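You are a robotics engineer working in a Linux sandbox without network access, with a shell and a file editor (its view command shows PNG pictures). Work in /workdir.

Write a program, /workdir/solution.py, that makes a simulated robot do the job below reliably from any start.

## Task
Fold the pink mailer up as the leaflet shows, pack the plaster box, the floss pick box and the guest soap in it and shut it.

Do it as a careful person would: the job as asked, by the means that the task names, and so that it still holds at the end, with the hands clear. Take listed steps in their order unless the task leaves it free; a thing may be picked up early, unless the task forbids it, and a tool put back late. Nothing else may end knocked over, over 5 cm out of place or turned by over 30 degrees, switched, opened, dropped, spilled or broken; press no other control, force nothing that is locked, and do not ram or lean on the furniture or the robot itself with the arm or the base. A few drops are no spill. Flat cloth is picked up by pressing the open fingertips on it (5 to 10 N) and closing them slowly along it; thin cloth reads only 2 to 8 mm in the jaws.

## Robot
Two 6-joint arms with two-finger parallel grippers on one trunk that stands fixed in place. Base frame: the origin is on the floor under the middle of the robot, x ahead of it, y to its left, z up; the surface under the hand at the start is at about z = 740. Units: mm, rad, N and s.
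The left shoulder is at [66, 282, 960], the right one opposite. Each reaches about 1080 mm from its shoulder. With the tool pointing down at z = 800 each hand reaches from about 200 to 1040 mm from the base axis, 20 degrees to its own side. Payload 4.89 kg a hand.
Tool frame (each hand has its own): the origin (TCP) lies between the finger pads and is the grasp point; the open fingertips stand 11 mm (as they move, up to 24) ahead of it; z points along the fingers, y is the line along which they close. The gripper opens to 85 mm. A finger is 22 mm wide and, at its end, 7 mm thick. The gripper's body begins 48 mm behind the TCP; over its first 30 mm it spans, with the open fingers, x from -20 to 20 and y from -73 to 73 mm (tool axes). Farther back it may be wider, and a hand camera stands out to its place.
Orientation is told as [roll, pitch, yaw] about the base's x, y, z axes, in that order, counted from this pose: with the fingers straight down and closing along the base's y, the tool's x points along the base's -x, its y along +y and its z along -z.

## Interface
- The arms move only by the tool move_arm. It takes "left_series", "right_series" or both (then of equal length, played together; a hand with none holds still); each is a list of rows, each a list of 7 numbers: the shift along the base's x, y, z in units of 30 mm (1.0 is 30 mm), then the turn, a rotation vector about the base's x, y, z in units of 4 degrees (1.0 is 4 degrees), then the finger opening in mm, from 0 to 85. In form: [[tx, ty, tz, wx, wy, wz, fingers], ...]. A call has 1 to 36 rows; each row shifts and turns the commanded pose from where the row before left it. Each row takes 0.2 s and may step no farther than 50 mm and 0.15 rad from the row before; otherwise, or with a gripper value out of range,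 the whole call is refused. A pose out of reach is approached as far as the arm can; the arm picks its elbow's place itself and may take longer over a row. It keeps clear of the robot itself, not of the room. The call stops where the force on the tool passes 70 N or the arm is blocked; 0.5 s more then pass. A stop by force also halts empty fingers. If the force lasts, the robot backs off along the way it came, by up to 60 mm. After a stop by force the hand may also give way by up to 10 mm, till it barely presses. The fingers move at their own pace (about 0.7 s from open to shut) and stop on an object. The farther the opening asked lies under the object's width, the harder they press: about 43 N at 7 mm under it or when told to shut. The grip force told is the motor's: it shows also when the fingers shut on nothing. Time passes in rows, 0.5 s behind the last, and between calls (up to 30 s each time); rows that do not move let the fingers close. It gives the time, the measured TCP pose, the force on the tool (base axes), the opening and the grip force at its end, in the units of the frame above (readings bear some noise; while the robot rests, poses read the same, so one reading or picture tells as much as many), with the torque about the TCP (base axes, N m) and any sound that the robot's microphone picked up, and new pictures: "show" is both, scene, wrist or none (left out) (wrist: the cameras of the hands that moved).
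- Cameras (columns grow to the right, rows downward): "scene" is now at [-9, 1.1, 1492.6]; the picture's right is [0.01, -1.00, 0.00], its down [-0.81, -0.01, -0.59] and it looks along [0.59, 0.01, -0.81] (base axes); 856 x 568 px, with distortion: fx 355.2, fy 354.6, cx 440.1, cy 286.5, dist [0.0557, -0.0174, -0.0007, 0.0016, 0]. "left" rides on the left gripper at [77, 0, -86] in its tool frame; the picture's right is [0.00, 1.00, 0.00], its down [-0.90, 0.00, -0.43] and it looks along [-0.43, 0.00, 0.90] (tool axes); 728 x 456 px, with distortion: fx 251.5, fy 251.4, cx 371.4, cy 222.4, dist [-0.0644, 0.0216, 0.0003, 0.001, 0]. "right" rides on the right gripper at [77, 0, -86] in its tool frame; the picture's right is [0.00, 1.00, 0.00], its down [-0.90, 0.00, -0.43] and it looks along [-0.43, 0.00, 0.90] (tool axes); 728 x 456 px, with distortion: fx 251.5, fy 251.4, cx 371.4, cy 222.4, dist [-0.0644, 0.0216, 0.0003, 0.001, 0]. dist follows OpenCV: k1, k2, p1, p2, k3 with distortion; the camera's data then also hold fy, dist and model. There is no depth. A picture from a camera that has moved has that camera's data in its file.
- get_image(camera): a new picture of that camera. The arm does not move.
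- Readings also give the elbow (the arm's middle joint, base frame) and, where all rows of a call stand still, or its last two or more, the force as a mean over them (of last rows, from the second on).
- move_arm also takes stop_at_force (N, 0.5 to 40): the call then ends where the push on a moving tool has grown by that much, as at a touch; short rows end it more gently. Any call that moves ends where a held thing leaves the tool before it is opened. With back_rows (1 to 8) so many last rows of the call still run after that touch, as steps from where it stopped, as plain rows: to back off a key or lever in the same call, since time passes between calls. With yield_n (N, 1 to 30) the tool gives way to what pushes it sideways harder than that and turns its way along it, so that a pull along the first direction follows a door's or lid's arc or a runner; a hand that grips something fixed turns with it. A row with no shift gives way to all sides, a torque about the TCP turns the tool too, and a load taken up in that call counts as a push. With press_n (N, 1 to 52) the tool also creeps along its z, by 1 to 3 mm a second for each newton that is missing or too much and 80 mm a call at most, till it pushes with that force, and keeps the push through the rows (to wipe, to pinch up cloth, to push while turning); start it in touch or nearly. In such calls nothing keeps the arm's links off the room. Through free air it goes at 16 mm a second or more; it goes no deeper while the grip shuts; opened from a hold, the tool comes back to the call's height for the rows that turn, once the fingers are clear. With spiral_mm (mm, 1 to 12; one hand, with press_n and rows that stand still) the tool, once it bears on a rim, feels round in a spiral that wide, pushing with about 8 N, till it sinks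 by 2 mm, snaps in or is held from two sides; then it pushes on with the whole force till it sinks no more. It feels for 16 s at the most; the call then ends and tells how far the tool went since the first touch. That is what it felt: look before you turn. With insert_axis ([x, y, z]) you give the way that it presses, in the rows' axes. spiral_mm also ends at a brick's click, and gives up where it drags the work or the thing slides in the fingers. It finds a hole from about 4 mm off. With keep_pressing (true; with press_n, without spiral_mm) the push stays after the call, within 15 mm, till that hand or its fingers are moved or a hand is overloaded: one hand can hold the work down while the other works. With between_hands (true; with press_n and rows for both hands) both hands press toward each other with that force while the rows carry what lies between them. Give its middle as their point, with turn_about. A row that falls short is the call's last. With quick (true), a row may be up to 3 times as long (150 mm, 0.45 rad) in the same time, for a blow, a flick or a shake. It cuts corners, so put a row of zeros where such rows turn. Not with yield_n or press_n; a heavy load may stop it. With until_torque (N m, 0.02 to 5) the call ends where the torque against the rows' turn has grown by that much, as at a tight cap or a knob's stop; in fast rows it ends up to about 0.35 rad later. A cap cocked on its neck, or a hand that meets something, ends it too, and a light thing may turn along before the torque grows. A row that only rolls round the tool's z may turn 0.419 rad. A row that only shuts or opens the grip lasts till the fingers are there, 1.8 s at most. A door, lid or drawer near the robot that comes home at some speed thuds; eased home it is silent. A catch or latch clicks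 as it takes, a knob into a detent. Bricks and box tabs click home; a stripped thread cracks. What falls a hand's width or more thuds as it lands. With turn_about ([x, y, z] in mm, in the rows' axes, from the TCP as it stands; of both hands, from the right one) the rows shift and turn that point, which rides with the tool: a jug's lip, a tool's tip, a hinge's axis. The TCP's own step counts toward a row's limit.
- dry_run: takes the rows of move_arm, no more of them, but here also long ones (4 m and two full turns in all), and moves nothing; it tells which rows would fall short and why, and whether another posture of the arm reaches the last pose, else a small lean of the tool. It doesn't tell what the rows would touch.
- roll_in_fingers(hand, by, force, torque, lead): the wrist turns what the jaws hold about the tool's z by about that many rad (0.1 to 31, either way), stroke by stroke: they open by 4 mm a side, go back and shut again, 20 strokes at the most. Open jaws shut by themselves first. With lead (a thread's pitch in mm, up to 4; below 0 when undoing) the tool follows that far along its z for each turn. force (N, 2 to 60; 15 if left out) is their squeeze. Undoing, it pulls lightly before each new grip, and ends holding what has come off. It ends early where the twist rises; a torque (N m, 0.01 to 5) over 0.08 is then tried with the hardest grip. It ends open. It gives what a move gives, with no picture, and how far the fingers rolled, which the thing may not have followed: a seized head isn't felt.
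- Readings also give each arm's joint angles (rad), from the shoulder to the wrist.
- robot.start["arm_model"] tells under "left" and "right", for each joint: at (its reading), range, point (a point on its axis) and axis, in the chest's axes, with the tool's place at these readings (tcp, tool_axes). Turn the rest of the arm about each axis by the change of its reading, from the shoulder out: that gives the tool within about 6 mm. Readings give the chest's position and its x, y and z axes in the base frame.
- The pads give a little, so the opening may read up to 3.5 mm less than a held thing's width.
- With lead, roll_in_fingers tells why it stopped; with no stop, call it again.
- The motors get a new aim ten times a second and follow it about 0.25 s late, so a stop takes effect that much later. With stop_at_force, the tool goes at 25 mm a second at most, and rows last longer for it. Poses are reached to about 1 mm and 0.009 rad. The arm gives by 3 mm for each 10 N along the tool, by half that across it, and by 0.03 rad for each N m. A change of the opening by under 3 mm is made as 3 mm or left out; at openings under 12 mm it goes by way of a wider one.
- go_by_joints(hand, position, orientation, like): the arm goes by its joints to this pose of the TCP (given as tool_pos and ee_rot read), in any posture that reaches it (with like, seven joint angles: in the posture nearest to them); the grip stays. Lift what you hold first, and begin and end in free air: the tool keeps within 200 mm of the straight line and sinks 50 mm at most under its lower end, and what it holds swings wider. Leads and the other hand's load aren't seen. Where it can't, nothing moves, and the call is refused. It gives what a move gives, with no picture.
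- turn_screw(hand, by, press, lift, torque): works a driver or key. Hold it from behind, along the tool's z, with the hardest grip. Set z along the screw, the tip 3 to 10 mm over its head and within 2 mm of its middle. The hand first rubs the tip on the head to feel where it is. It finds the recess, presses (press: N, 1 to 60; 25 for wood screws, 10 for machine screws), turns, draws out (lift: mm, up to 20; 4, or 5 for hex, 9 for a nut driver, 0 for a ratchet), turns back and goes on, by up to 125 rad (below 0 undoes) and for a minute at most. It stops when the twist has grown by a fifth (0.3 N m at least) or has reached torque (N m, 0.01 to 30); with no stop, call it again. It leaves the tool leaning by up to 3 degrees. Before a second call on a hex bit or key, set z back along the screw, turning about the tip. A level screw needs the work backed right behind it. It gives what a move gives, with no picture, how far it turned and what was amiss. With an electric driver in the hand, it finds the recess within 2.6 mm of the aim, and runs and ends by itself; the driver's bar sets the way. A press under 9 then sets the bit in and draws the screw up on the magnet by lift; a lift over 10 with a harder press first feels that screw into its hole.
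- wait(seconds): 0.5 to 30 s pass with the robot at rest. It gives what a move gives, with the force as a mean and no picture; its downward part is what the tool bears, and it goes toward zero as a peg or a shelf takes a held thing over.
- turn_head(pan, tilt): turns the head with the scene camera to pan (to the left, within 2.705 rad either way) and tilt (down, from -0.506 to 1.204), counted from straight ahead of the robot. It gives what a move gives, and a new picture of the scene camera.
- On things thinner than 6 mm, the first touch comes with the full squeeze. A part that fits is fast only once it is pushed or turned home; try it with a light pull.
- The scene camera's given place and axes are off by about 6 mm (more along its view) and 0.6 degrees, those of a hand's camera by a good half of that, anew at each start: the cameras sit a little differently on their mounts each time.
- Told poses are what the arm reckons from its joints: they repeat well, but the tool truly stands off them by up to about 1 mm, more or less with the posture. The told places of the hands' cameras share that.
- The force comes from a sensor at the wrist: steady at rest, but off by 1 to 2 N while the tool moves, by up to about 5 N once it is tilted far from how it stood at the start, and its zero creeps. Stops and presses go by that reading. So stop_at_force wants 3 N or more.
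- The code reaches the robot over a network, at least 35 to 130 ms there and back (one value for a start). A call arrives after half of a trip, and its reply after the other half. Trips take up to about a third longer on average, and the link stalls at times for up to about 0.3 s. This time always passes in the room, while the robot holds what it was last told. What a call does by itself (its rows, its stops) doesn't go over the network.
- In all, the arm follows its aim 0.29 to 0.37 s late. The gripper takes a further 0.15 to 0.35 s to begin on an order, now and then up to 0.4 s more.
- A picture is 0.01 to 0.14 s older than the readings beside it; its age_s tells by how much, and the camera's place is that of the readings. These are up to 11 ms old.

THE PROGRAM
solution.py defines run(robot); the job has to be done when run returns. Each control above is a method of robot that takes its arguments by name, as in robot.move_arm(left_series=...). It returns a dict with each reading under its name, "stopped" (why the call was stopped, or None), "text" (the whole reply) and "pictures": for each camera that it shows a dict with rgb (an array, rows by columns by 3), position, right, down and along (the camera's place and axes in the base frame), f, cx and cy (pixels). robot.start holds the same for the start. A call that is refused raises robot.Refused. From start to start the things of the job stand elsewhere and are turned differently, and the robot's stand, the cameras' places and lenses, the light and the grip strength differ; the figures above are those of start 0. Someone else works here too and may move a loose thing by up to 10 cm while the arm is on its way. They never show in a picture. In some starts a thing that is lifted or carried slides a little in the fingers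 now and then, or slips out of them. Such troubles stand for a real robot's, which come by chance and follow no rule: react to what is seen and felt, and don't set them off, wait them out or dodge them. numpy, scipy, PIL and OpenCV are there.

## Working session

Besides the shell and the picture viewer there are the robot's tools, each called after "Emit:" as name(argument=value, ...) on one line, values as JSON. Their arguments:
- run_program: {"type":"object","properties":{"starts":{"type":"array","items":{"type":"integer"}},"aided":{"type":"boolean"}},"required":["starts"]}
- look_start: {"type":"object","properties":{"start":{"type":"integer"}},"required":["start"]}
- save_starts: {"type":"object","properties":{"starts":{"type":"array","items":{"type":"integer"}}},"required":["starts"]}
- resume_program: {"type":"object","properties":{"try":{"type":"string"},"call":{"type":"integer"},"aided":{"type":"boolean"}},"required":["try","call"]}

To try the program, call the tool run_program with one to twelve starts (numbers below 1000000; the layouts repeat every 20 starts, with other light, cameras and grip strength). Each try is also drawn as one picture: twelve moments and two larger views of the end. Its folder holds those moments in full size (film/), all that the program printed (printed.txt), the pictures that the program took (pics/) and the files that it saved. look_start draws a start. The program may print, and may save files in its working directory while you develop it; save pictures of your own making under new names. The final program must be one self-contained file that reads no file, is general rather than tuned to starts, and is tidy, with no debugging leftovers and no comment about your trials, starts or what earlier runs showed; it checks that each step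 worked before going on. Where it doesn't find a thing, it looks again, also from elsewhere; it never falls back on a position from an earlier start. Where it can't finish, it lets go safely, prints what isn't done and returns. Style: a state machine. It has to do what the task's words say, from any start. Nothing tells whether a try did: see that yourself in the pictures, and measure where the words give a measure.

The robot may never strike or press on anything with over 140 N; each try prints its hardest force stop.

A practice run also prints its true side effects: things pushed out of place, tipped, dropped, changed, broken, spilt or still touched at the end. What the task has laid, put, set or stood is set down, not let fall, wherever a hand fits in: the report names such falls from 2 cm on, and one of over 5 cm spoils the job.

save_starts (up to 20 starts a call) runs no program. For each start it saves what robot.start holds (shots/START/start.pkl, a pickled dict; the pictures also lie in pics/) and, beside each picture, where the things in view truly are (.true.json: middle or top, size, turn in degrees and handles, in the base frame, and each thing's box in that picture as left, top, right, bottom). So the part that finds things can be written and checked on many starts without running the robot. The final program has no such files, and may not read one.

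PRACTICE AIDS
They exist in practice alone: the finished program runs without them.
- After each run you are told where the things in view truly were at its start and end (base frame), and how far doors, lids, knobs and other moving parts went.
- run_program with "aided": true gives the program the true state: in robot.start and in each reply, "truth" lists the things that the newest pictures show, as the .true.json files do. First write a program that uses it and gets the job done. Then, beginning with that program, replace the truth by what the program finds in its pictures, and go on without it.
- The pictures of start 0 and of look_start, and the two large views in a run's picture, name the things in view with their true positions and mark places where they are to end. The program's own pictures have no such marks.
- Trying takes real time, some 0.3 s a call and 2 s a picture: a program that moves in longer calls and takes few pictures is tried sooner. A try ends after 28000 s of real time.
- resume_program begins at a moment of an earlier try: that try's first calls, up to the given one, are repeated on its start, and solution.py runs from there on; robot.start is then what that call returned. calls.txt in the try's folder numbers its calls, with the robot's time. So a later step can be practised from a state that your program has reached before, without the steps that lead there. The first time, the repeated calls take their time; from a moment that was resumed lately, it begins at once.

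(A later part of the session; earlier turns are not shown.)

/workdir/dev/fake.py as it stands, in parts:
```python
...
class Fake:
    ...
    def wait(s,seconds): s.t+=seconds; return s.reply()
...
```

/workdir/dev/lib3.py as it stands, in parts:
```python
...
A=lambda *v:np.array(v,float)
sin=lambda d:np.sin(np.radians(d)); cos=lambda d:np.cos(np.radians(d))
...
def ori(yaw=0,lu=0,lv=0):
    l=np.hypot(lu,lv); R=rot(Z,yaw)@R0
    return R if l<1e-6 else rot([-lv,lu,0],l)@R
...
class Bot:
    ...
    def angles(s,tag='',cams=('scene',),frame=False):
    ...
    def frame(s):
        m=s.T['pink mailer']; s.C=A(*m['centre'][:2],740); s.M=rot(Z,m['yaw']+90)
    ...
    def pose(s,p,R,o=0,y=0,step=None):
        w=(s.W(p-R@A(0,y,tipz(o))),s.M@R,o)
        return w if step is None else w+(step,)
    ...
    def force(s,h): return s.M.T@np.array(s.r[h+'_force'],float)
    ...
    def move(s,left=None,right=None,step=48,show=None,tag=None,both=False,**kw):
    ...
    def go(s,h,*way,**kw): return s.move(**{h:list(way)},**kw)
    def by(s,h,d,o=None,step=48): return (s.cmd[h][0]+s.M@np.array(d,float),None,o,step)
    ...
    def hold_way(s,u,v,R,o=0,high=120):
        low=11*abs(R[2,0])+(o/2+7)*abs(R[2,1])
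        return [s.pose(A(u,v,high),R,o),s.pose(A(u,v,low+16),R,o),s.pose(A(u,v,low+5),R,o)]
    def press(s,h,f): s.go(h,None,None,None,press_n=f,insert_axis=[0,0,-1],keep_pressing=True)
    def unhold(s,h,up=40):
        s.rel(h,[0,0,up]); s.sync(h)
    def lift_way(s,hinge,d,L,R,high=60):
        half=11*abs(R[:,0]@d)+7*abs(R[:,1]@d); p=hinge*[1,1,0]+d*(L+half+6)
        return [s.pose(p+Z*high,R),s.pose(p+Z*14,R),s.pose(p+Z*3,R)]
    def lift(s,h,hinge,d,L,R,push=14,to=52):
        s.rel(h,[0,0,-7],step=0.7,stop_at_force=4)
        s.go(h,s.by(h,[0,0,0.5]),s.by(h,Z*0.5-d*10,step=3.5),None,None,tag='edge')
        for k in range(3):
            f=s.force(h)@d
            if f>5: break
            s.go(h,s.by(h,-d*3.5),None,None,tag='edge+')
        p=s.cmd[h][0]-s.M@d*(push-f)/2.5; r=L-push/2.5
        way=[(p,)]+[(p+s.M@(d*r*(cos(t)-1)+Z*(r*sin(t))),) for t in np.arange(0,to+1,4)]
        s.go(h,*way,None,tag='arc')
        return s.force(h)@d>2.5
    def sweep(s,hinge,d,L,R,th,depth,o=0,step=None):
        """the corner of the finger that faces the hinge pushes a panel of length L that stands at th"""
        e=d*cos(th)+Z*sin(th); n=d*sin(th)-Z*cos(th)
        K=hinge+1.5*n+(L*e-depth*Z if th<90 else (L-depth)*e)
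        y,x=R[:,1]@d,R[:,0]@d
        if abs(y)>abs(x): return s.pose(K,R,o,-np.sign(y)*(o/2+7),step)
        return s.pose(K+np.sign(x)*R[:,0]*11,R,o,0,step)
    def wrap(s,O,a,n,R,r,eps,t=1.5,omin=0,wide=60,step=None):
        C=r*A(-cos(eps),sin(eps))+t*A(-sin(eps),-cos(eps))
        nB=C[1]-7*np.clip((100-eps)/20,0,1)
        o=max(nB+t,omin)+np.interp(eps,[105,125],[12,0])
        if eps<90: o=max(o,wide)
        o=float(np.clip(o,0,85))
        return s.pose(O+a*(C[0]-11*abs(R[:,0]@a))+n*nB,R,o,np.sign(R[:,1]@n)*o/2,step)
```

View /tmp/a.png

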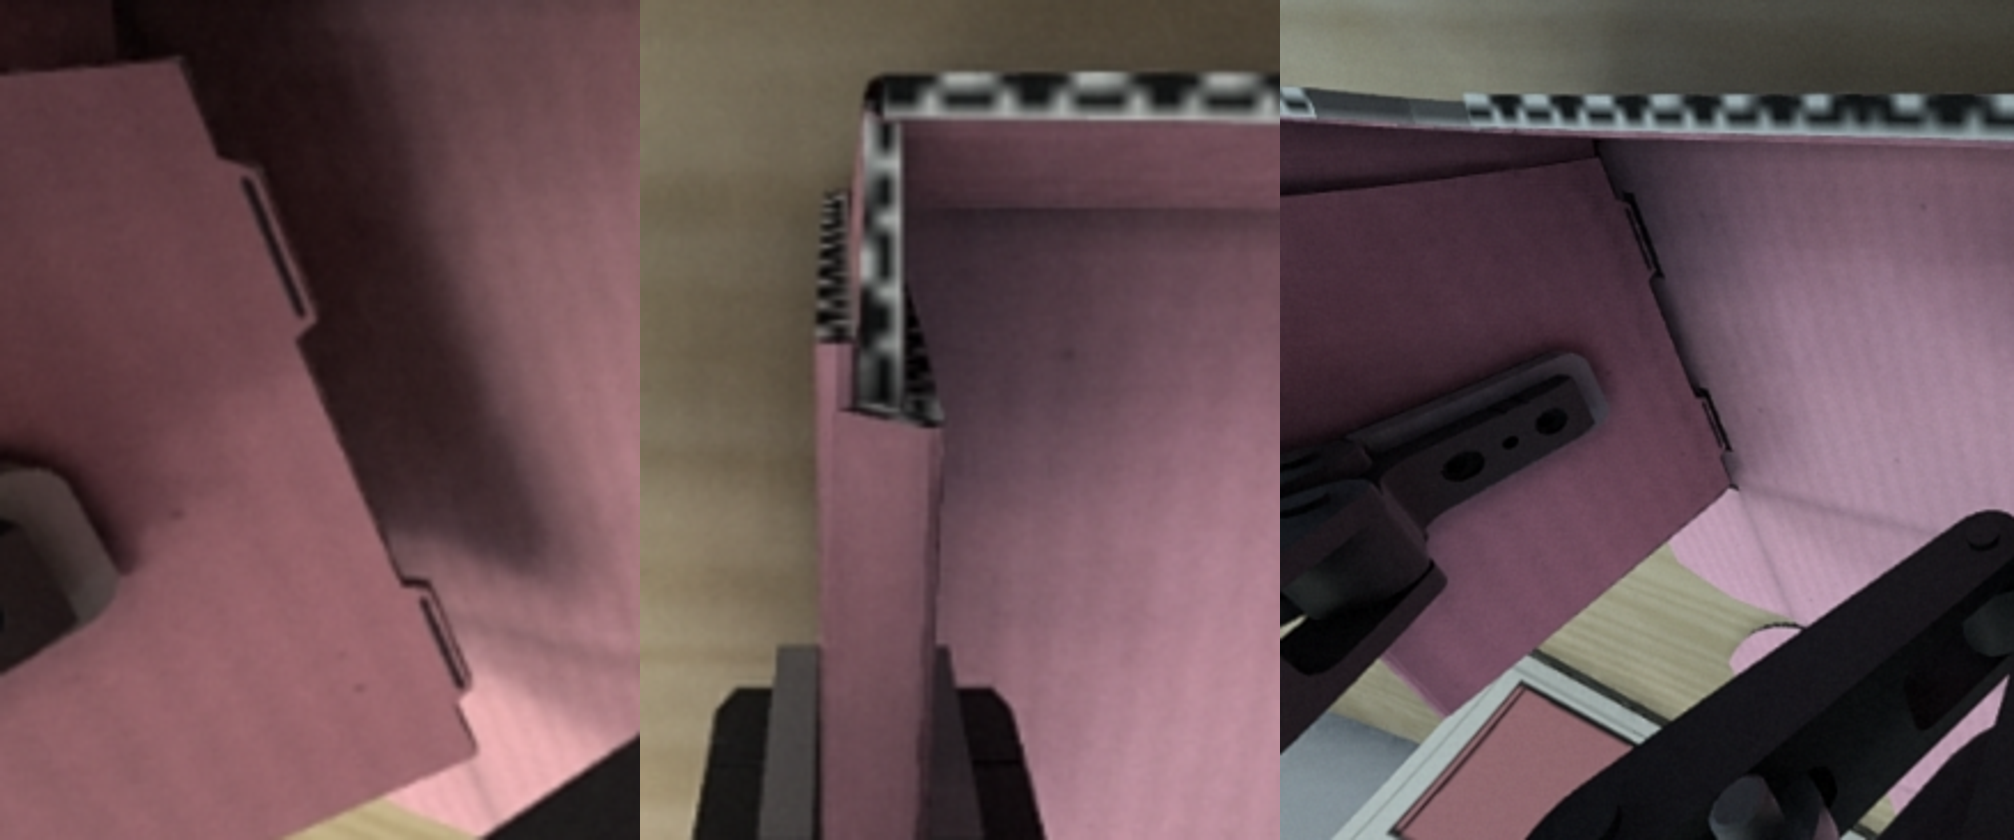

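```bash
cd /workdir && python3 - <<'E'
s=open('dev/lib3.py').read()
a=s.index("    def lift(s,"); b=s.index("    def wrap(")
s=s[:a]+'''    def lift(s,h,hinge,d,L,R,push=14,to=52):
        s.rel(h,[0,0,-7],step=0.7,stop_at_force=4)
        z0=s.cmd[h][0][2]; f0=s.force(h)@d; dw=s.M@d
        s.go(h,s.by(h,Z*0.2-d*5),s.by(h,Z*0.2-d*8.5,step=2),None,None,tag='edge')
        for k in range(6):
            f=s.force(h)@d-f0; rise=s.r[h+'_tool_pos'][2]-z0
            if f>push-2 or rise>2.2: break
            adv=3.5 if f<2.5 else min((push-f)/2.3,4)
            dz=-(rise-0.2)*(1+min(adv*2.3/max(f,3),1)) if rise>0.5 else 0
            s.go(h,s.by(h,-d*adv+Z*dz),None,None,tag='edge+')
        p=s.cmd[h][0]; pre=(s.r[h+'_tool_pos']-p)@dw; c=p+dw*(pre-L)
        way=[(c+(dw*cos(t)+Z*sin(t))*(L-np.interp(t,[24,50],[pre,min(pre,3.5)])),) for t in np.arange(3,to+1,4)]
        s.go(h,*way,None,tag='arc')
        return s.force(h)@d-f0>1.8
    def sweep(s,hinge,d,L,R,th,depth,o=0,step=None):
        e=d*cos(th)+Z*sin(th); n=d*sin(th)-Z*cos(th); f=-R[:,2]
        K=hinge+1.5*n+(L*e-depth*f if f@n<0 else (L-depth)*e)
        y,x=R[:,1]@d,R[:,0]@d
        if abs(y)>abs(x): return s.pose(K,R,o,-np.sign(y)*(o/2+7),step)
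        return s.pose(K+np.sign(x)*R[:,0]*11,R,o,0,step)
    def pause(s,t): s.r=s.robot.wait(seconds=t); s.n+=1
'''+s[b:]
open('dev/lib3.py','w').write(s)
E
cat > dev/e14.py <<'E'
L,Rr='left','right'
def ear(b,h,side,sg):
    Re=ori(90*side,0,57*side); a=-side*Y
    O=A(sg*63.5,side*95,24); n=-sg*X
    wr=lambda e,r=45,**k:b.wrap(O,a,n,Re,r,e,omin=12,**k)
    p=wr(-28,48)
    b.go(h,(p[0]+b.M@A(0,side*55,25),p[1],p[2]),p,*[wr(e) for e in range(-14,170,13)],None); b.angles('ear in',(h,))
    p=wr(95,40)
    b.go(h,wr(140),wr(115,42),p,(p[0]+b.M@A(0,side*85,30),p[1],p[2]))
    b.angles('ear rest',(h,'scene'),frame=True)
def groupA(b,var):
    Rl=ori(0); hF=A(-61.5,-25,1.5)
    b.move(right=b.hold_way(30,-45,ori(0,0,-30),high=150),left=[b.pose(A(-156,-25,200),Rl)]+b.lift_way(hF,-X,77.5,Rl))
    b.press(Rr,52)
    for k in range(3):
        if k: b.go(L,*b.lift_way(hF,-X,77.5,Rl,70))
        if b.lift(L,hF,-X,77.5,Rl,(18 if var%2 else 22)+3*k): break
    b.angles('front lifted')
    b.unhold(Rr,50)
    hF=A(-61.5,-70,1.5)
    b.move(right=b.hold_way(0,-160,ori(0,0,-42),high=70),left=[b.by(L,[-50,0,0]),b.pose(A(-168,-70,8),Rl)])
    b.press(Rr,45)
    b.angles('rest',('scene',),frame=True)
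    sw=lambda t:b.sweep(hF,-X,77.5,Rl,t,16)
    def rel(): b.go(L,*[sw(t) for t in(125,105,85,65,55)],None); b.angles('front rest')
    def again(to=141): b.go(L,*[sw(t) for t in(75,95,115,130,137,to)],None,tag='again'); b.angles('again')
    b.go(L,*[sw(t) for t in list(range(16,130,10))+[134,141]],None,tag='front over')
    b.angles('front over')
    if var<5: rel()
    if var<3:
        again(); b.pause((3,8,20)[var]); b.angles('waited'); rel()
    if var==3:
        again(); b.go(L,*[sw(t) for t in(130,120,130,141)*5],None); rel()
    if var>=4:
        if var==4: again()
        b.go(L,sw(146),sw(150),sw(153),None,None,tag='hard'); b.angles('hard'); b.pause(3 if var==4 else 8); b.angles('waited'); rel()
    gripF=var in(0,1,3)
    if gripF:
        Rh=ori(-90)
        b.go(L,b.by(L,[0,0,70]),b.pose(A(-75,50,120),Rh,60),b.pose(A(-70,50,45),Rh,60),b.pose(A(-61.5,50,45),Rh,30),b.pose(A(-61.5,50,45),Rh,0),None,None,None)
        b.press(L,25)
    else:
        b.go(L,b.by(L,[0,0,70]),*b.hold_way(0,55,ori(0,0,15),high=130)); b.press(L,45)
    b.angles('held',('scene','left'),frame=True)
    b.unhold(Rr,45)
    side=-1; h=Rr
    b.go(h,b.pose(A(-60,side*230,90),ori(60*side,0,50*side),60))
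    ear(b,h,side,-1)
    R=ori(0); d=side*Y; hI=A(0,side*178.5,1.5); hO=A(0,side*98.5,1.5)
    b.go(h,b.pose(A(0,side*250,90),ori(45*side,0,35*side)),*b.lift_way(hI,d,79.5,R,60))
    for k in range(2):
        if k: b.go(h,*b.lift_way(hI,d,79.5,R,70))
        if b.lift(h,hI,d,79.5,R,11+3*k,56): break
    b.angles('side lifted')
    Rw=ori(0,0,35*side)
    way=[b.by(h,d*30),b.pose(A(0,side*285,45),ori(0,0,20*side)),b.pose(A(0,side*278,8),Rw)]
    for t in (9,12,16,21,27,34,42,50,58,66,74,82,88):
        way.append(b.sweep(hO,d,156,ori(0,0,side*max(0,35*(1-(t-9)/60))),t,np.interp(t,[9,16,60,88],[15,24,26,38 if var%2==0 else 24]),np.interp(t,[50,82],[0,50])))
    b.go(h,*way,tag='side up'); b.angles('side up',(h,))
    O=A(0,side*95.5,78.5)
    rr=(lambda e:np.interp(e,[70,180],[38,62])) if var%2==0 else (lambda e:np.interp(e,[70,180],[50,62]))
    wr=lambda e:b.wrap(O,-Z,-d,R,rr(e),e,t=4.5,wide=50)
    b.go(h,*[wr(e) for e in range(15,91,12)],tag='roll 90'); b.angles('roll 90',(h,))
    b.go(h,*[wr(e) for e in range(96,137,8)],tag='roll 136'); b.angles('roll 136',(h,))
    b.go(h,*[wr(e) for e in range(144,170,8)],None,tag='roll 170'); b.angles('roll 170',(h,))
    b.go(h,b.pose(O-Z*61,R,0),None,None,None,None,tag='pinch',both=True); b.angles('pinch',(h,L))
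    b.go(h,b.by(h,-Z*12,step=3),None,None,tag='deeper'); b.angles('deeper',(h,L))
    b.go(h,(b.cmd[h][0]+Z*6,None,22),None,None,None,tag='loose'); b.angles('loose',(h,L))
    b.go(h,b.by(h,-Z*14,step=2),stop_at_force=20,tag='palm'); b.angles('palm',(h,L))
    b.go(h,(b.cmd[h][0],None,40),None,None,b.by(h,Z*25),tag='open'); b.angles('open',(h,L))
def groupB(b,var):
    Rl=ori(0); Rf=ori(-90); hT=A(258,-30,1.5)
    b.move(right=b.hold_way(30,-45,ori(0,0,-30),high=150),left=[b.pose(A(345,-25,200),Rl)]+b.lift_way(hT,X,71,Rl))
    b.press(Rr,52)
    for k in range(3):
        if k: b.go(L,*b.lift_way(hT,X,71,Rl,70))
        if b.lift(L,hT,X,71,Rl,(12 if var%2 else 16)+3*k,60): break
    b.angles('flap lifted',('left',))
    b.unhold(Rr,50)
    b.move(right=b.hold_way(0,-160,ori(0,0,-42),high=70),left=[b.by(L,[42,0,0]),b.pose(A(345,-60,6),Rl)])
    b.press(Rr,45)
    b.angles('rest',('scene','left'),frame=True)
    hT=A(258,-60,1.5); hB=A(61.5,-60,1.5)
    r0=262 if var in(7,9) else 257
    p1=lambda t:b.sweep(hB,X,np.interp(t,[7,30],[257,r0]),Rl,t,np.interp(t,[7,30,150],[26,30,18]))
    top=154 if var in(6,7) else 136
    b.go(L,*[p1(t) for t in (7,9,12,16,21,27,34,42,50,58,66,74,82)],tag='back up'); b.angles('back up')
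    b.go(L,*[p1(t) for t in list(range(90,top,8))+[top]],None,tag='back 1'); b.angles('back 1')
    if var in(6,7): b.pause(5); b.angles('waited')
    b.go(L,*[p1(t) for t in range(top-10,65,-11)],b.pose(A(230,0,260),Rl)); b.angles('back rest 1')
    if var>7:
        r={8:62,9:62,10:100,11:185}[var]; hB=A(61.5,0,1.5)
        bk=lambda t:b.sweep(hB,X,r,ori(-90,np.interp(t,[70,130],[45,20])),t,0,step=20)
        b.go(L,b.pose(A(240,0,200),ori(-90,15)),b.pose(A(200,0,max(110,r)),ori(-90,40)),*[bk(t) for t in range(45,90,10)],tag='back 85'); b.angles('back 85')
        b.go(L,*[bk(t) for t in (95,105,115,125,133,139,{62:142,100:144,185:150}[r])],None,tag='back 2'); b.angles('back 2')
        b.pause(5); b.angles('waited')
        b.go(L,*[bk(t) for t in (125,105,85,65)],b.pose(A(200,40,max(130,r)),ori(-90,30))); b.angles('back rest 2')
    Rh=ori(0,0,15)
    b.go(L,b.pose(A(220,230,230),ori(-40)),b.pose(A(0,200,200),Rh),*b.hold_way(0,55,Rh,high=130))
    b.press(L,35)
    b.angles('held',('scene','left'),frame=True)
    b.unhold(Rr,45)
    b.go(Rr,b.pose(A(60,-230,90),ori(-60,0,-50),60))
    ear(b,Rr,-1,1)
def run(robot):
    b=Bot(robot); b.frame(); var=START//20%12
    (groupA if var<6 else groupB)(b,var)
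E
cat dev/lib3.py dev/e14.py > solution.py; for s in 0 40 120 160 200 220; do python3 dev/fake.py solution.py $s; done
```

```text
calls 65 time 82
calls 65 time 97
calls 36 time 54
calls 42 time 65
calls 42 time 65
calls 36 time 61
```

Emit:
run_program(starts=[0,20,40,60,80,100,120,140,160,180,200,220], aided=true)

```text
start 0: the program ran to its end; ended at 93 s after 65 calls; force stops 0; side effects: mailer front is still touched; mailer right inner is still touched; picture: runs/014_start0/film.png
truly, at the start (base frame, mm): pink mailer middle [506.0, 311.0, 741.0], turned -90.0 degrees; plaster box middle [592.0, -132.0, 752.0], turned 140.0 degrees; pink mailer inside top [510.0, 311.0, 743.0], turned -90.0 degrees; floss pick box middle [542.0, -198.0, 752.0], turned 143.0 degrees; guest soap middle [492.0, -264.0, 753.0], turned 146.0 degrees; order tray middle [542.0, -198.0, 746.0], turned 143.0 degrees; pink mailer back wall middle [606.0, 311.0, 741.0], turned to -0.0 degrees (shut 90.0, open 0.0); grey tub middle [568.0, -475.0, 760.0], turned -90.0 degrees; pink mailer right back ear middle [605.0, 188.0, 741.0], turned to 0.0 degrees (shut 90.0, open 0.0); pink mailer right outer wall middle [507.0, 174.0, 741.0], turned to -0.0 degrees (shut 90.0, open 0.0); pink mailer front wall middle [406.0, 310.0, 741.0], turned to 0.0 degrees (shut 90.0, open 0.0); pink mailer left back ear middle [604.0, 434.0, 741.0], turned to 0.0 degrees (shut 90.0, open 0.0); pink mailer left outer wall middle [505.0, 448.0, 741.0], turned to 0.0 degrees (shut 90.0, open 0.0); pink mailer lid middle [704.0, 312.0, 741.0], turned to 0.0 degrees (shut 90.0, open 0.0); pink mailer right wall top middle [507.0, 132.0, 741.0], turned to 0.0 degrees (shut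 90.0, open 0.0); pink mailer right front ear middle [408.0, 187.0, 741.0], turned to -0.0 degrees (shut 90.0, open 0.0)
truly, at the end (base frame, mm): pink mailer middle [527.0, 313.0, 742.0], turned -90.0 degrees; pink mailer inside top [531.0, 313.0, 743.0], turned -90.0 degrees; pink mailer right outer wall middle [528.0, 214.0, 780.0], turned to 89.1 degrees (shut 90.0, open 0.0); pink mailer right inner wall middle [527.0, 232.0, 787.0], turned to 109.7 degrees (shut 90.0, open 0.0); pink mailer right wall top middle [528.0, 216.0, 821.0], turned to 50.9 degrees (shut 90.0, open 0.0); pink mailer right front ear middle [494.0, 217.0, 779.0], turned to 89.5 degrees (shut 90.0, open 0.0); pink mailer front wall middle [465.0, 312.0, 780.0], turned to 90.0 degrees (shut 90.0, open 0.0); pink mailer left front ear middle [464.0, 435.0, 779.0], turned to -0.8 degrees (shut 90.0, open 0.0); pink mailer right back ear middle [626.0, 191.0, 742.0], turned to 0.1 degrees (shut 90.0, open 0.0); pink mailer left outer wall middle [526.0, 450.0, 742.0], turned to 0.0 degrees (shut 90.0, open 0.0); pink mailer back wall middle [627.0, 314.0, 742.0], turned to -0.0 degrees (shut 90.0, open 0.0); pink mailer left wall top middle [525.0, 492.0, 742.0], turned to 0.0 degrees (shut 90.0, open 0.0); pink mailer left back ear middle [624.0, 436.0, 742.0], turned to 0.0 degrees (shut 90.0, open 0.0); pink mailer left inner wall middle [525.0, 533.0, 742.0], turned to -0.0 degrees (shut 90.0, open 0.0); pink mailer right lid wing middle [726.0, 198.0, 742.0], turned to 0.1 degrees (shut 90.0, open 0.0); pink mailer lid middle [725.0, 314.0, 742.0], turned to 0.0 degrees (shut 90.0, open 0.0)
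truly, parts that move: pink mailer back wall turns from 90 (shut) to 0 (open) degrees: -0 at the start, -0.1 to -0 on the way, -0 at the end; pink mailer right back ear turns from 90 (shut) to 0 (open) degrees: 0 at the start, 0 to 0.1 on the way, 0.1 at the end; pink mailer right outer wall turns from 90 (shut) to 0 (open) degrees: -0 at the start, -0.1 to 90.4 on the way, 89.1 at the end; pink mailer front wall turns from 90 (shut) to 0 (open) degrees: 0 at the start, 0 to 139.9 on the way, 90 at the end; pink mailer left back ear turns from 90 (shut) to 0 (open) degrees: 0 at the start, 0 to 0 on the way, 0 at the end; pink mailer left outer wall turns from 90 (shut) to 0 (open) degrees: 0 at the start, 0 to 0 on the way, 0 at the end; pink mailer lid turns from 90 (shut) to 0 (open) degrees: 0 at the start, 0 to 0.1 on the way, 0 at the end; pink mailer right wall top turns from 90 (shut) to 0 (open) degrees: 0 at the start, 0 to 67.1 on the way, 50.9 at the end

start 20: the program ran to its end; ended at 90 s after 63 calls; force stops 0; side effects: mailer front is still touched; mailer right inner is still touched; picture: runs/014_start20/film.png
truly, at the start (base frame, mm): pink mailer middle [506.0, 311.0, 741.0], turned -90.0 degrees; plaster box middle [592.0, -132.0, 752.0], turned 140.0 degrees; pink mailer inside top [510.0, 311.0, 743.0], turned -90.0 degrees; floss pick box middle [542.0, -198.0, 752.0], turned 143.0 degrees; guest soap middle [492.0, -264.0, 753.0], turned 146.0 degrees; order tray middle [542.0, -198.0, 746.0], turned 143.0 degrees; pink mailer left lid wing middle [703.0, 428.0, 741.0], turned to 0.0 degrees (shut 90.0, open 0.0); pink mailer left back ear middle [604.0, 434.0, 741.0], turned to 0.0 degrees (shut 90.0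, open 0.0); pink mailer lid middle [704.0, 312.0, 741.0], turned to 0.0 degrees (shut 90.0, open 0.0); pink mailer back wall middle [606.0, 311.0, 741.0], turned to -0.0 degrees (shut 90.0, open 0.0); pink mailer tuck flap middle [799.0, 312.0, 741.0], turned to -0.0 degrees (shut 90.0, open 0.0); pink mailer left outer wall middle [505.0, 448.0, 741.0], turned to 0.0 degrees (shut 90.0, open 0.0); pink mailer left wall top middle [505.0, 490.0, 741.0], turned to 0.0 degrees (shut 90.0, open 0.0); pink mailer right lid wing middle [705.0, 196.0, 741.0], turned to 0.0 degrees (shut 90.0, open 0.0); pink mailer right back ear middle [605.0, 188.0, 741.0], turned to 0.0 degrees (shut 90.0, open 0.0); pink mailer left inner wall middle [505.0, 531.0, 741.0], turned to 0.0 degrees (shut 90.0, open 0.0)
truly, at the end (base frame, mm): pink mailer middle [516.0, 314.0, 742.0], turned -90.0 degrees; pink mailer inside top [520.0, 314.0, 743.0], turned -90.0 degrees; pink mailer right outer wall middle [516.0, 215.0, 780.0], turned to 89.1 degrees (shut 90.0, open 0.0); pink mailer right inner wall middle [516.0, 232.0, 787.0], turned to 110.3 degrees (shut 90.0, open 0.0); pink mailer right wall top middle [516.0, 217.0, 821.0], turned to 50.5 degrees (shut 90.0, open 0.0); pink mailer right front ear middle [483.0, 218.0, 779.0], turned to 89.5 degrees (shut 90.0, open 0.0); pink mailer front wall middle [454.0, 313.0, 780.0], turned to 90.1 degrees (shut 90.0, open 0.0); pink mailer left front ear middle [453.0, 436.0, 779.0], turned to -0.7 degrees (shut 90.0, open 0.0); pink mailer right back ear middle [615.0, 192.0, 742.0], turned to 0.1 degrees (shut 90.0, open 0.0); pink mailer left outer wall middle [515.0, 451.0, 742.0], turned to 0.0 degrees (shut 90.0, open 0.0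); pink mailer back wall middle [616.0, 314.0, 742.0], turned to -0.0 degrees (shut 90.0, open 0.0); pink mailer left wall top middle [514.0, 492.0, 742.0], turned to 0.0 degrees (shut 90.0, open 0.0); pink mailer left back ear middle [613.0, 437.0, 742.0], turned to 0.0 degrees (shut 90.0, open 0.0); pink mailer left inner wall middle [514.0, 534.0, 742.0], turned to 0.0 degrees (shut 90.0, open 0.0); pink mailer right lid wing middle [715.0, 199.0, 742.0], turned to 0.0 degrees (shut 90.0, open 0.0); pink mailer lid middle [714.0, 315.0, 742.0], turned to 0.0 degrees (shut 90.0, open 0.0)
truly, parts that move: pink mailer left lid wing turns from 90 (shut) to 0 (open) degrees: 0 at the start, 0 to 0 on the way, 0 at the end; pink mailer left back ear turns from 90 (shut) to 0 (open) degrees: 0 at the start, 0 to 0 on the way, 0 at the end; pink mailer lid turns from 90 (shut) to 0 (open) degrees: 0 at the start, 0 to 0 on the way, 0 at the end; pink mailer back wall turns from 90 (shut) to 0 (open) degrees: -0 at the start, -0.1 to -0 on the way, -0 at the end; pink mailer tuck flap turns from 90 (shut) to 0 (open) degrees: -0 at the start, -0 to -0 on the way, -0 at the end; pink mailer left outer wall turns from 90 (shut) to 0 (open) degrees: 0 at the start, 0 to 0.1 on the way, 0 at the end; pink mailer left wall top turns from 90 (shut) to 0 (open) degrees: 0 at the start, 0 to 0 on the way, 0 at the end; pink mailer right lid wing turns from 90 (shut) to 0 (open) degrees: 0 at the start, 0 to 0 on the way, 0 at the end

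start 40: the program ran to its end; ended at 105 s after 63 calls; force stops 0; side effects: mailer is still touched; mailer right inner is still touched; picture: runs/014_start40/film.png
truly, at the start (base frame, mm): pink mailer middle [506.0, 311.0, 741.0], turned -90.0 degrees; plaster box middle [592.0, -132.0, 752.0], turned 140.0 degrees; pink mailer inside top [510.0, 311.0, 743.0], turned -90.0 degrees; floss pick box middle [542.0, -198.0, 752.0], turned 143.0 degrees; guest soap middle [492.0, -264.0, 753.0], turned 146.0 degrees; pink mailer back wall middle [606.0, 311.0, 741.0], turned to -0.0 degrees (shut 90.0, open 0.0); pink mailer front wall middle [406.0, 310.0, 741.0], turned to 0.0 degrees (shut 90.0, open 0.0); pink mailer right outer wall middle [507.0, 174.0, 741.0], turned to -0.0 degrees (shut 90.0, open 0.0); pink mailer right back ear middle [605.0, 188.0, 741.0], turned to 0.0 degrees (shut 90.0, open 0.0); pink mailer left outer wall middle [505.0, 448.0, 741.0], turned to 0.0 degrees (shut 90.0, open 0.0); pink mailer right front ear middle [408.0, 187.0, 741.0], turned to -0.0 degrees (shut 90.0, open 0.0); pink mailer left back ear middle [604.0, 434.0, 741.0], turned to 0.0 degrees (shut 90.0, open 0.0); pink mailer right wall top middle [507.0, 132.0, 741.0], turned to 0.0 degrees (shut 90.0, open 0.0); pink mailer left front ear middle [407.0, 433.0, 741.0], turned to -0.0 degrees (shut 90.0, open 0.0); pink mailer lid middle [704.0, 312.0, 741.0], turned to 0.0 degrees (shut 90.0, open 0.0); pink mailer left wall top middle [505.0, 490.0, 741.0], turned to 0.0 degrees (shut 90.0, open 0.0)
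truly, at the end (base frame, mm): pink mailer middle [523.0, 312.0, 741.0], turned -89.0 degrees; pink mailer inside top [527.0, 312.0, 743.0], turned -89.0 degrees; pink mailer right outer wall middle [524.0, 213.0, 780.0], turned to 89.1 degrees (shut 90.0, open 0.0); pink mailer right inner wall middle [524.0, 231.0, 787.0], turned to 108.5 degrees (shut 90.0, open 0.0); pink mailer right wall top middle [524.0, 215.0, 821.0], turned to 51.9 degrees (shut 90.0, open 0.0); pink mailer right front ear middle [486.0, 217.0, 781.0], turned to 89.4 degrees (shut 90.0, open 0.0); pink mailer left outer wall middle [522.0, 449.0, 742.0], turned to 0.0 degrees (shut 90.0, open 0.0); pink mailer left front ear middle [456.0, 434.0, 778.0], turned to -0.7 degrees (shut 90.0, open 0.0); pink mailer front wall middle [457.0, 311.0, 780.0], turned to 83.9 degrees (shut 90.0, open 0.0); pink mailer right back ear middle [623.0, 191.0, 742.0], turned to 0.1 degrees (shut 90.0, open 0.0); pink mailer left back ear middle [620.0, 436.0, 742.0], turned to 0.1 degrees (shut 90.0, open 0.0); pink mailer left wall top middle [521.0, 491.0, 742.0], turned to 0.0 degrees (shut 90.0, open 0.0); pink mailer back wall middle [623.0, 313.0, 741.0], turned to 0.0 degrees (shut 90.0, open 0.0); pink mailer left inner wall middle [521.0, 532.0, 742.0], turned to -0.0 degrees (shut 90.0, open 0.0); pink mailer left lid wing middle [720.0, 430.0, 742.0], turned to 0.0 degrees (shut 90.0, open 0.0); pink mailer right lid wing middle [723.0, 198.0, 742.0], turned to 0.0 degrees (shut 90.0, open 0.0)
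truly, parts that move: pink mailer back wall turns from 90 (shut) to 0 (open) degrees: -0 at the start, -0 to -0 on the way, 0 at the end; pink mailer front wall turns from 90 (shut) to 0 (open) degrees: 0 at the start, 0 to 140.4 on the way, 83.9 at the end; pink mailer right outer wall turns from 90 (shut) to 0 (open) degrees: -0 at the start, -0.1 to 90.4 on the way, 89.1 at the end; pink mailer right back ear turns from 90 (shut) to 0 (open) degrees: 0 at the start, 0 to 0.1 on the way, 0.1 at the end; pink mailer left outer wall turns from 90 (shut) to 0 (open) degrees: 0 at the start, 0 to 0 on the way, 0 at the end; pink mailer right front ear turns from 90 (shut) to 0 (open) degrees: -0 at the start, -8.6 to 169.1 on the way, 89.4 at the end; pink mailer left back ear turns from 90 (shut) to 0 (open) degrees: 0 at the start, 0 to 0.1 on the way, 0.1 at the end; pink mailer right wall top turns from 90 (shut) to 0 (open) degrees: 0 at the start, 0 to 67.5 on the way, 51.9 at the end

start 60: the program ran to its end; ended at 92 s after 63 calls; force stops 0; side effects: mailer front is still touched; mailer right inner is still touched; picture: runs/014_start60/film.png
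truly, at the start (base frame, mm): pink mailer middle [506.0, 311.0, 741.0], turned -90.0 degrees; plaster box middle [592.0, -132.0, 752.0], turned 140.0 degrees; pink mailer inside top [510.0, 311.0, 743.0], turned -90.0 degrees; floss pick box middle [542.0, -198.0, 752.0], turned 143.0 degrees; guest soap middle [492.0, -264.0, 753.0], turned 146.0 degrees; pink mailer back wall middle [606.0, 311.0, 741.0], turned to -0.0 degrees (shut 90.0, open 0.0); pink mailer lid middle [704.0, 312.0, 741.0], turned to 0.0 degrees (shut 90.0, open 0.0); order tray middle [542.0, -198.0, 746.0], turned 143.0 degrees; pink mailer right back ear middle [605.0, 188.0, 741.0], turned to 0.0 degrees (shut 90.0, open 0.0); pink mailer right lid wing middle [705.0, 196.0, 741.0], turned to 0.0 degrees (shut 90.0, open 0.0); pink mailer left back ear middle [604.0, 434.0, 741.0], turned to 0.0 degrees (shut 90.0, open 0.0); pink mailer left lid wing middle [703.0, 428.0, 741.0], turned to 0.0 degrees (shut 90.0, open 0.0); pink mailer tuck flap middle [799.0, 312.0, 741.0], turned to -0.0 degrees (shut 90.0, open 0.0); pink mailer right outer wall middle [507.0, 174.0, 741.0], turned to -0.0 degrees (shut 90.0, open 0.0); pink mailer left outer wall middle [505.0, 448.0, 741.0], turned to 0.0 degrees (shut 90.0, open 0.0); pink mailer right wall top middle [507.0, 132.0, 741.0], turned to 0.0 degrees (shut 90.0, open 0.0)
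truly, at the end (base frame, mm): pink mailer middle [532.0, 313.0, 742.0], turned -90.0 degrees; pink mailer inside top [536.0, 313.0, 743.0], turned -90.0 degrees; pink mailer right outer wall middle [533.0, 214.0, 780.0], turned to 89.1 degrees (shut 90.0, open 0.0); pink mailer right inner wall middle [532.0, 232.0, 787.0], turned to 107.9 degrees (shut 90.0, open 0.0); pink mailer right wall top middle [533.0, 216.0, 821.0], turned to 52.6 degrees (shut 90.0, open 0.0); pink mailer right front ear middle [499.0, 217.0, 779.0], turned to 89.5 degrees (shut 90.0, open 0.0); pink mailer front wall middle [471.0, 313.0, 780.0], turned to 90.2 degrees (shut 90.0, open 0.0); pink mailer left front ear middle [470.0, 435.0, 779.0], turned to -0.8 degrees (shut 90.0, open 0.0); pink mailer right back ear middle [631.0, 190.0, 742.0], turned to 0.1 degrees (shut 90.0, open 0.0); pink mailer left outer wall middle [532.0, 450.0, 742.0], turned to 0.0 degrees (shut 90.0, open 0.0); pink mailer back wall middle [632.0, 313.0, 742.0], turned to -0.0 degrees (shut 90.0, open 0.0); pink mailer left wall top middle [532.0, 492.0, 742.0], turned to 0.0 degrees (shut 90.0, open 0.0); pink mailer left back ear middle [630.0, 436.0, 742.0], turned to 0.1 degrees (shut 90.0, open 0.0); pink mailer left inner wall middle [531.0, 533.0, 742.0], turned to -0.0 degrees (shut 90.0, open 0.0); pink mailer right lid wing middle [731.0, 197.0, 742.0], turned to 0.1 degrees (shut 90.0, open 0.0); pink mailer lid middle [731.0, 313.0, 742.0], turned to 0.0 degrees (shut 90.0, open 0.0)
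truly, parts that move: pink mailer back wall turns from 90 (shut) to 0 (open) degrees: -0 at the start, -0.2 to -0 on the way, -0 at the end; pink mailer lid turns from 90 (shut) to 0 (open) degrees: 0 at the start, 0 to 0.1 on the way, 0 at the end; pink mailer right back ear turns from 90 (shut) to 0 (open) degrees: 0 at the start, 0 to 0.1 on the way, 0.1 at the end; pink mailer right lid wing turns from 90 (shut) to 0 (open) degrees: 0 at the start, 0 to 0.1 on the way, 0.1 at the end; pink mailer left back ear turns from 90 (shut) to 0 (open) degrees: 0 at the start, 0 to 0.1 on the way, 0.1 at the end; pink mailer left lid wing turns from 90 (shut) to 0 (open) degrees: 0 at the start, 0 to 0 on the way, 0 at the end; pink mailer tuck flap turns from 90 (shut) to 0 (open) degrees: -0 at the start, -0 to -0 on the way, -0 at the end; pink mailer right outer wall turns from 90 (shut) to 0 (open) degrees: -0 at the start, -0.1 to 90.4 on the way, 89.1 at the end

start 80: the program ran to its end; ended at 126 s after 88 calls; force stops 1, the hardest at 70 N; side effects: mailer is still touched; mailer right side is still touched; mailer right inner is still touched; picture: runs/014_start80/film.png
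truly, at the start (base frame, mm): pink mailer middle [506.0, 311.0, 741.0], turned -90.0 degrees; plaster box middle [592.0, -132.0, 752.0], turned 140.0 degrees; pink mailer inside top [510.0, 311.0, 743.0], turned -90.0 degrees; floss pick box middle [542.0, -198.0, 752.0], turned 143.0 degrees; guest soap middle [492.0, -264.0, 753.0], turned 146.0 degrees; order tray middle [542.0, -198.0, 746.0], turned 143.0 degrees; pink mailer back wall middle [606.0, 311.0, 741.0], turned to -0.0 degrees (shut 90.0, open 0.0); pink mailer front wall middle [406.0, 310.0, 741.0], turned to 0.0 degrees (shut 90.0, open 0.0); pink mailer right outer wall middle [507.0, 174.0, 741.0], turned to -0.0 degrees (shut 90.0, open 0.0); pink mailer left outer wall middle [505.0, 448.0, 741.0], turned to 0.0 degrees (shut 90.0, open 0.0); pink mailer right back ear middle [605.0, 188.0, 741.0], turned to 0.0 degrees (shut 90.0, open 0.0); pink mailer left back ear middle [604.0, 434.0, 741.0], turned to 0.0 degrees (shut 90.0, open 0.0); pink mailer right front ear middle [408.0, 187.0, 741.0], turned to -0.0 degrees (shut 90.0, open 0.0); pink mailer left front ear middle [407.0, 433.0, 741.0], turned to -0.0 degrees (shut 90.0, open 0.0); pink mailer right wall top middle [507.0, 132.0, 741.0], turned to 0.0 degrees (shut 90.0, open 0.0); pink mailer left wall top middle [505.0, 490.0, 741.0], turned to 0.0 degrees (shut 90.0, open 0.0)
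truly, at the end (base frame, mm): pink mailer middle [531.0, 312.0, 741.0], turned -90.0 degrees; pink mailer inside top [535.0, 312.0, 743.0], turned -90.0 degrees; pink mailer right inner wall middle [530.0, 223.0, 794.0], turned to 136.2 degrees (shut 90.0, open 0.0); pink mailer right outer wall middle [530.0, 206.0, 779.0], turned to 77.7 degrees (shut 90.0, open 0.0); pink mailer right wall top middle [530.0, 198.0, 820.0], turned to 16.0 degrees (shut 90.0, open 0.0); pink mailer left outer wall middle [531.0, 449.0, 742.0], turned to 0.0 degrees (shut 90.0, open 0.0); pink mailer right front ear middle [432.0, 190.0, 742.0], turned to 0.0 degrees (shut 90.0, open 0.0); pink mailer left back ear middle [630.0, 435.0, 742.0], turned to 0.0 degrees (shut 90.0, open 0.0); pink mailer right back ear middle [629.0, 189.0, 742.0], turned to 0.0 degrees (shut 90.0, open 0.0); pink mailer left front ear middle [432.0, 436.0, 742.0], turned to 0.0 degrees (shut 90.0, open 0.0); pink mailer left wall top middle [531.0, 491.0, 742.0], turned to 0.0 degrees (shut 90.0, open 0.0); pink mailer back wall middle [631.0, 312.0, 741.0], turned to 0.0 degrees (shut 90.0, open 0.0); pink mailer front wall middle [431.0, 313.0, 742.0], turned to 1.1 degrees (shut 90.0, open 0.0); pink mailer left inner wall middle [531.0, 533.0, 742.0], turned to -0.0 degrees (shut 90.0, open 0.0); pink mailer left lid wing middle [729.0, 428.0, 742.0], turned to 0.0 degrees (shut 90.0, open 0.0); pink mailer right lid wing middle [728.0, 196.0, 742.0], turned to 0.0 degrees (shut 90.0, open 0.0)
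truly, parts that move: pink mailer back wall turns from 90 (shut) to 0 (open) degrees: -0 at the start, -0 to -0 on the way, 0 at the end; pink mailer front wall turns from 90 (shut) to 0 (open) degrees: 0 at the start, 0 to 1.1 on the way, 1.1 at the end; pink mailer right outer wall turns from 90 (shut) to 0 (open) degrees: -0 at the start, -0.1 to 90.4 on the way, 77.7 at the end; pink mailer left outer wall turns from 90 (shut) to 0 (open) degrees: 0 at the start, 0 to 0 on the way, 0 at the end; pink mailer right back ear turns from 90 (shut) to 0 (open) degrees: 0 at the start, 0 to 0 on the way, 0 at the end; pink mailer left back ear turns from 90 (shut) to 0 (open) degrees: 0 at the start, 0 to 0 on the way, 0 at the end; pink mailer right front ear turns from 90 (shut) to 0 (open) degrees: -0 at the start, -0 to -0 on the way, 0 at the end; pink mailer left front ear turns from 90 (shut) to 0 (open) degrees: -0 at the start, -0 to -0 on the way, 0 at the end

start 100: the program ran to its end; ended at 91 s after 61 calls; force stops 0; side effects: mailer is still touched; mailer right inner is still touched; picture: runs/014_start100/film.png
truly, at the start (base frame, mm): pink mailer middle [506.0, 311.0, 741.0], turned -90.0 degrees; plaster box middle [592.0, -132.0, 752.0], turned 140.0 degrees; pink mailer inside top [510.0, 311.0, 743.0], turned -90.0 degrees; floss pick box middle [542.0, -198.0, 752.0], turned 143.0 degrees; guest soap middle [492.0, -264.0, 753.0], turned 146.0 degrees; order tray middle [542.0, -198.0, 746.0], turned 143.0 degrees; pink mailer back wall middle [606.0, 311.0, 741.0], turned to -0.0 degrees (shut 90.0, open 0.0); pink mailer lid middle [704.0, 312.0, 741.0], turned to 0.0 degrees (shut 90.0, open 0.0);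 pink mailer left back ear middle [604.0, 434.0, 741.0], turned to 0.0 degrees (shut 90.0, open 0.0); pink mailer left lid wing middle [703.0, 428.0, 741.0], turned to 0.0 degrees (shut 90.0, open 0.0); pink mailer right back ear middle [605.0, 188.0, 741.0], turned to 0.0 degrees (shut 90.0, open 0.0); grey tub middle [568.0, -475.0, 760.0], turned -90.0 degrees; pink mailer right lid wing middle [705.0, 196.0, 741.0], turned to 0.0 degrees (shut 90.0, open 0.0); pink mailer left outer wall middle [505.0, 448.0, 741.0], turned to 0.0 degrees (shut 90.0, open 0.0); pink mailer tuck flap middle [799.0, 312.0, 741.0], turned to -0.0 degrees (shut 90.0, open 0.0); pink mailer left wall top middle [505.0, 490.0, 741.0], turned to 0.0 degrees (shut 90.0, open 0.0)
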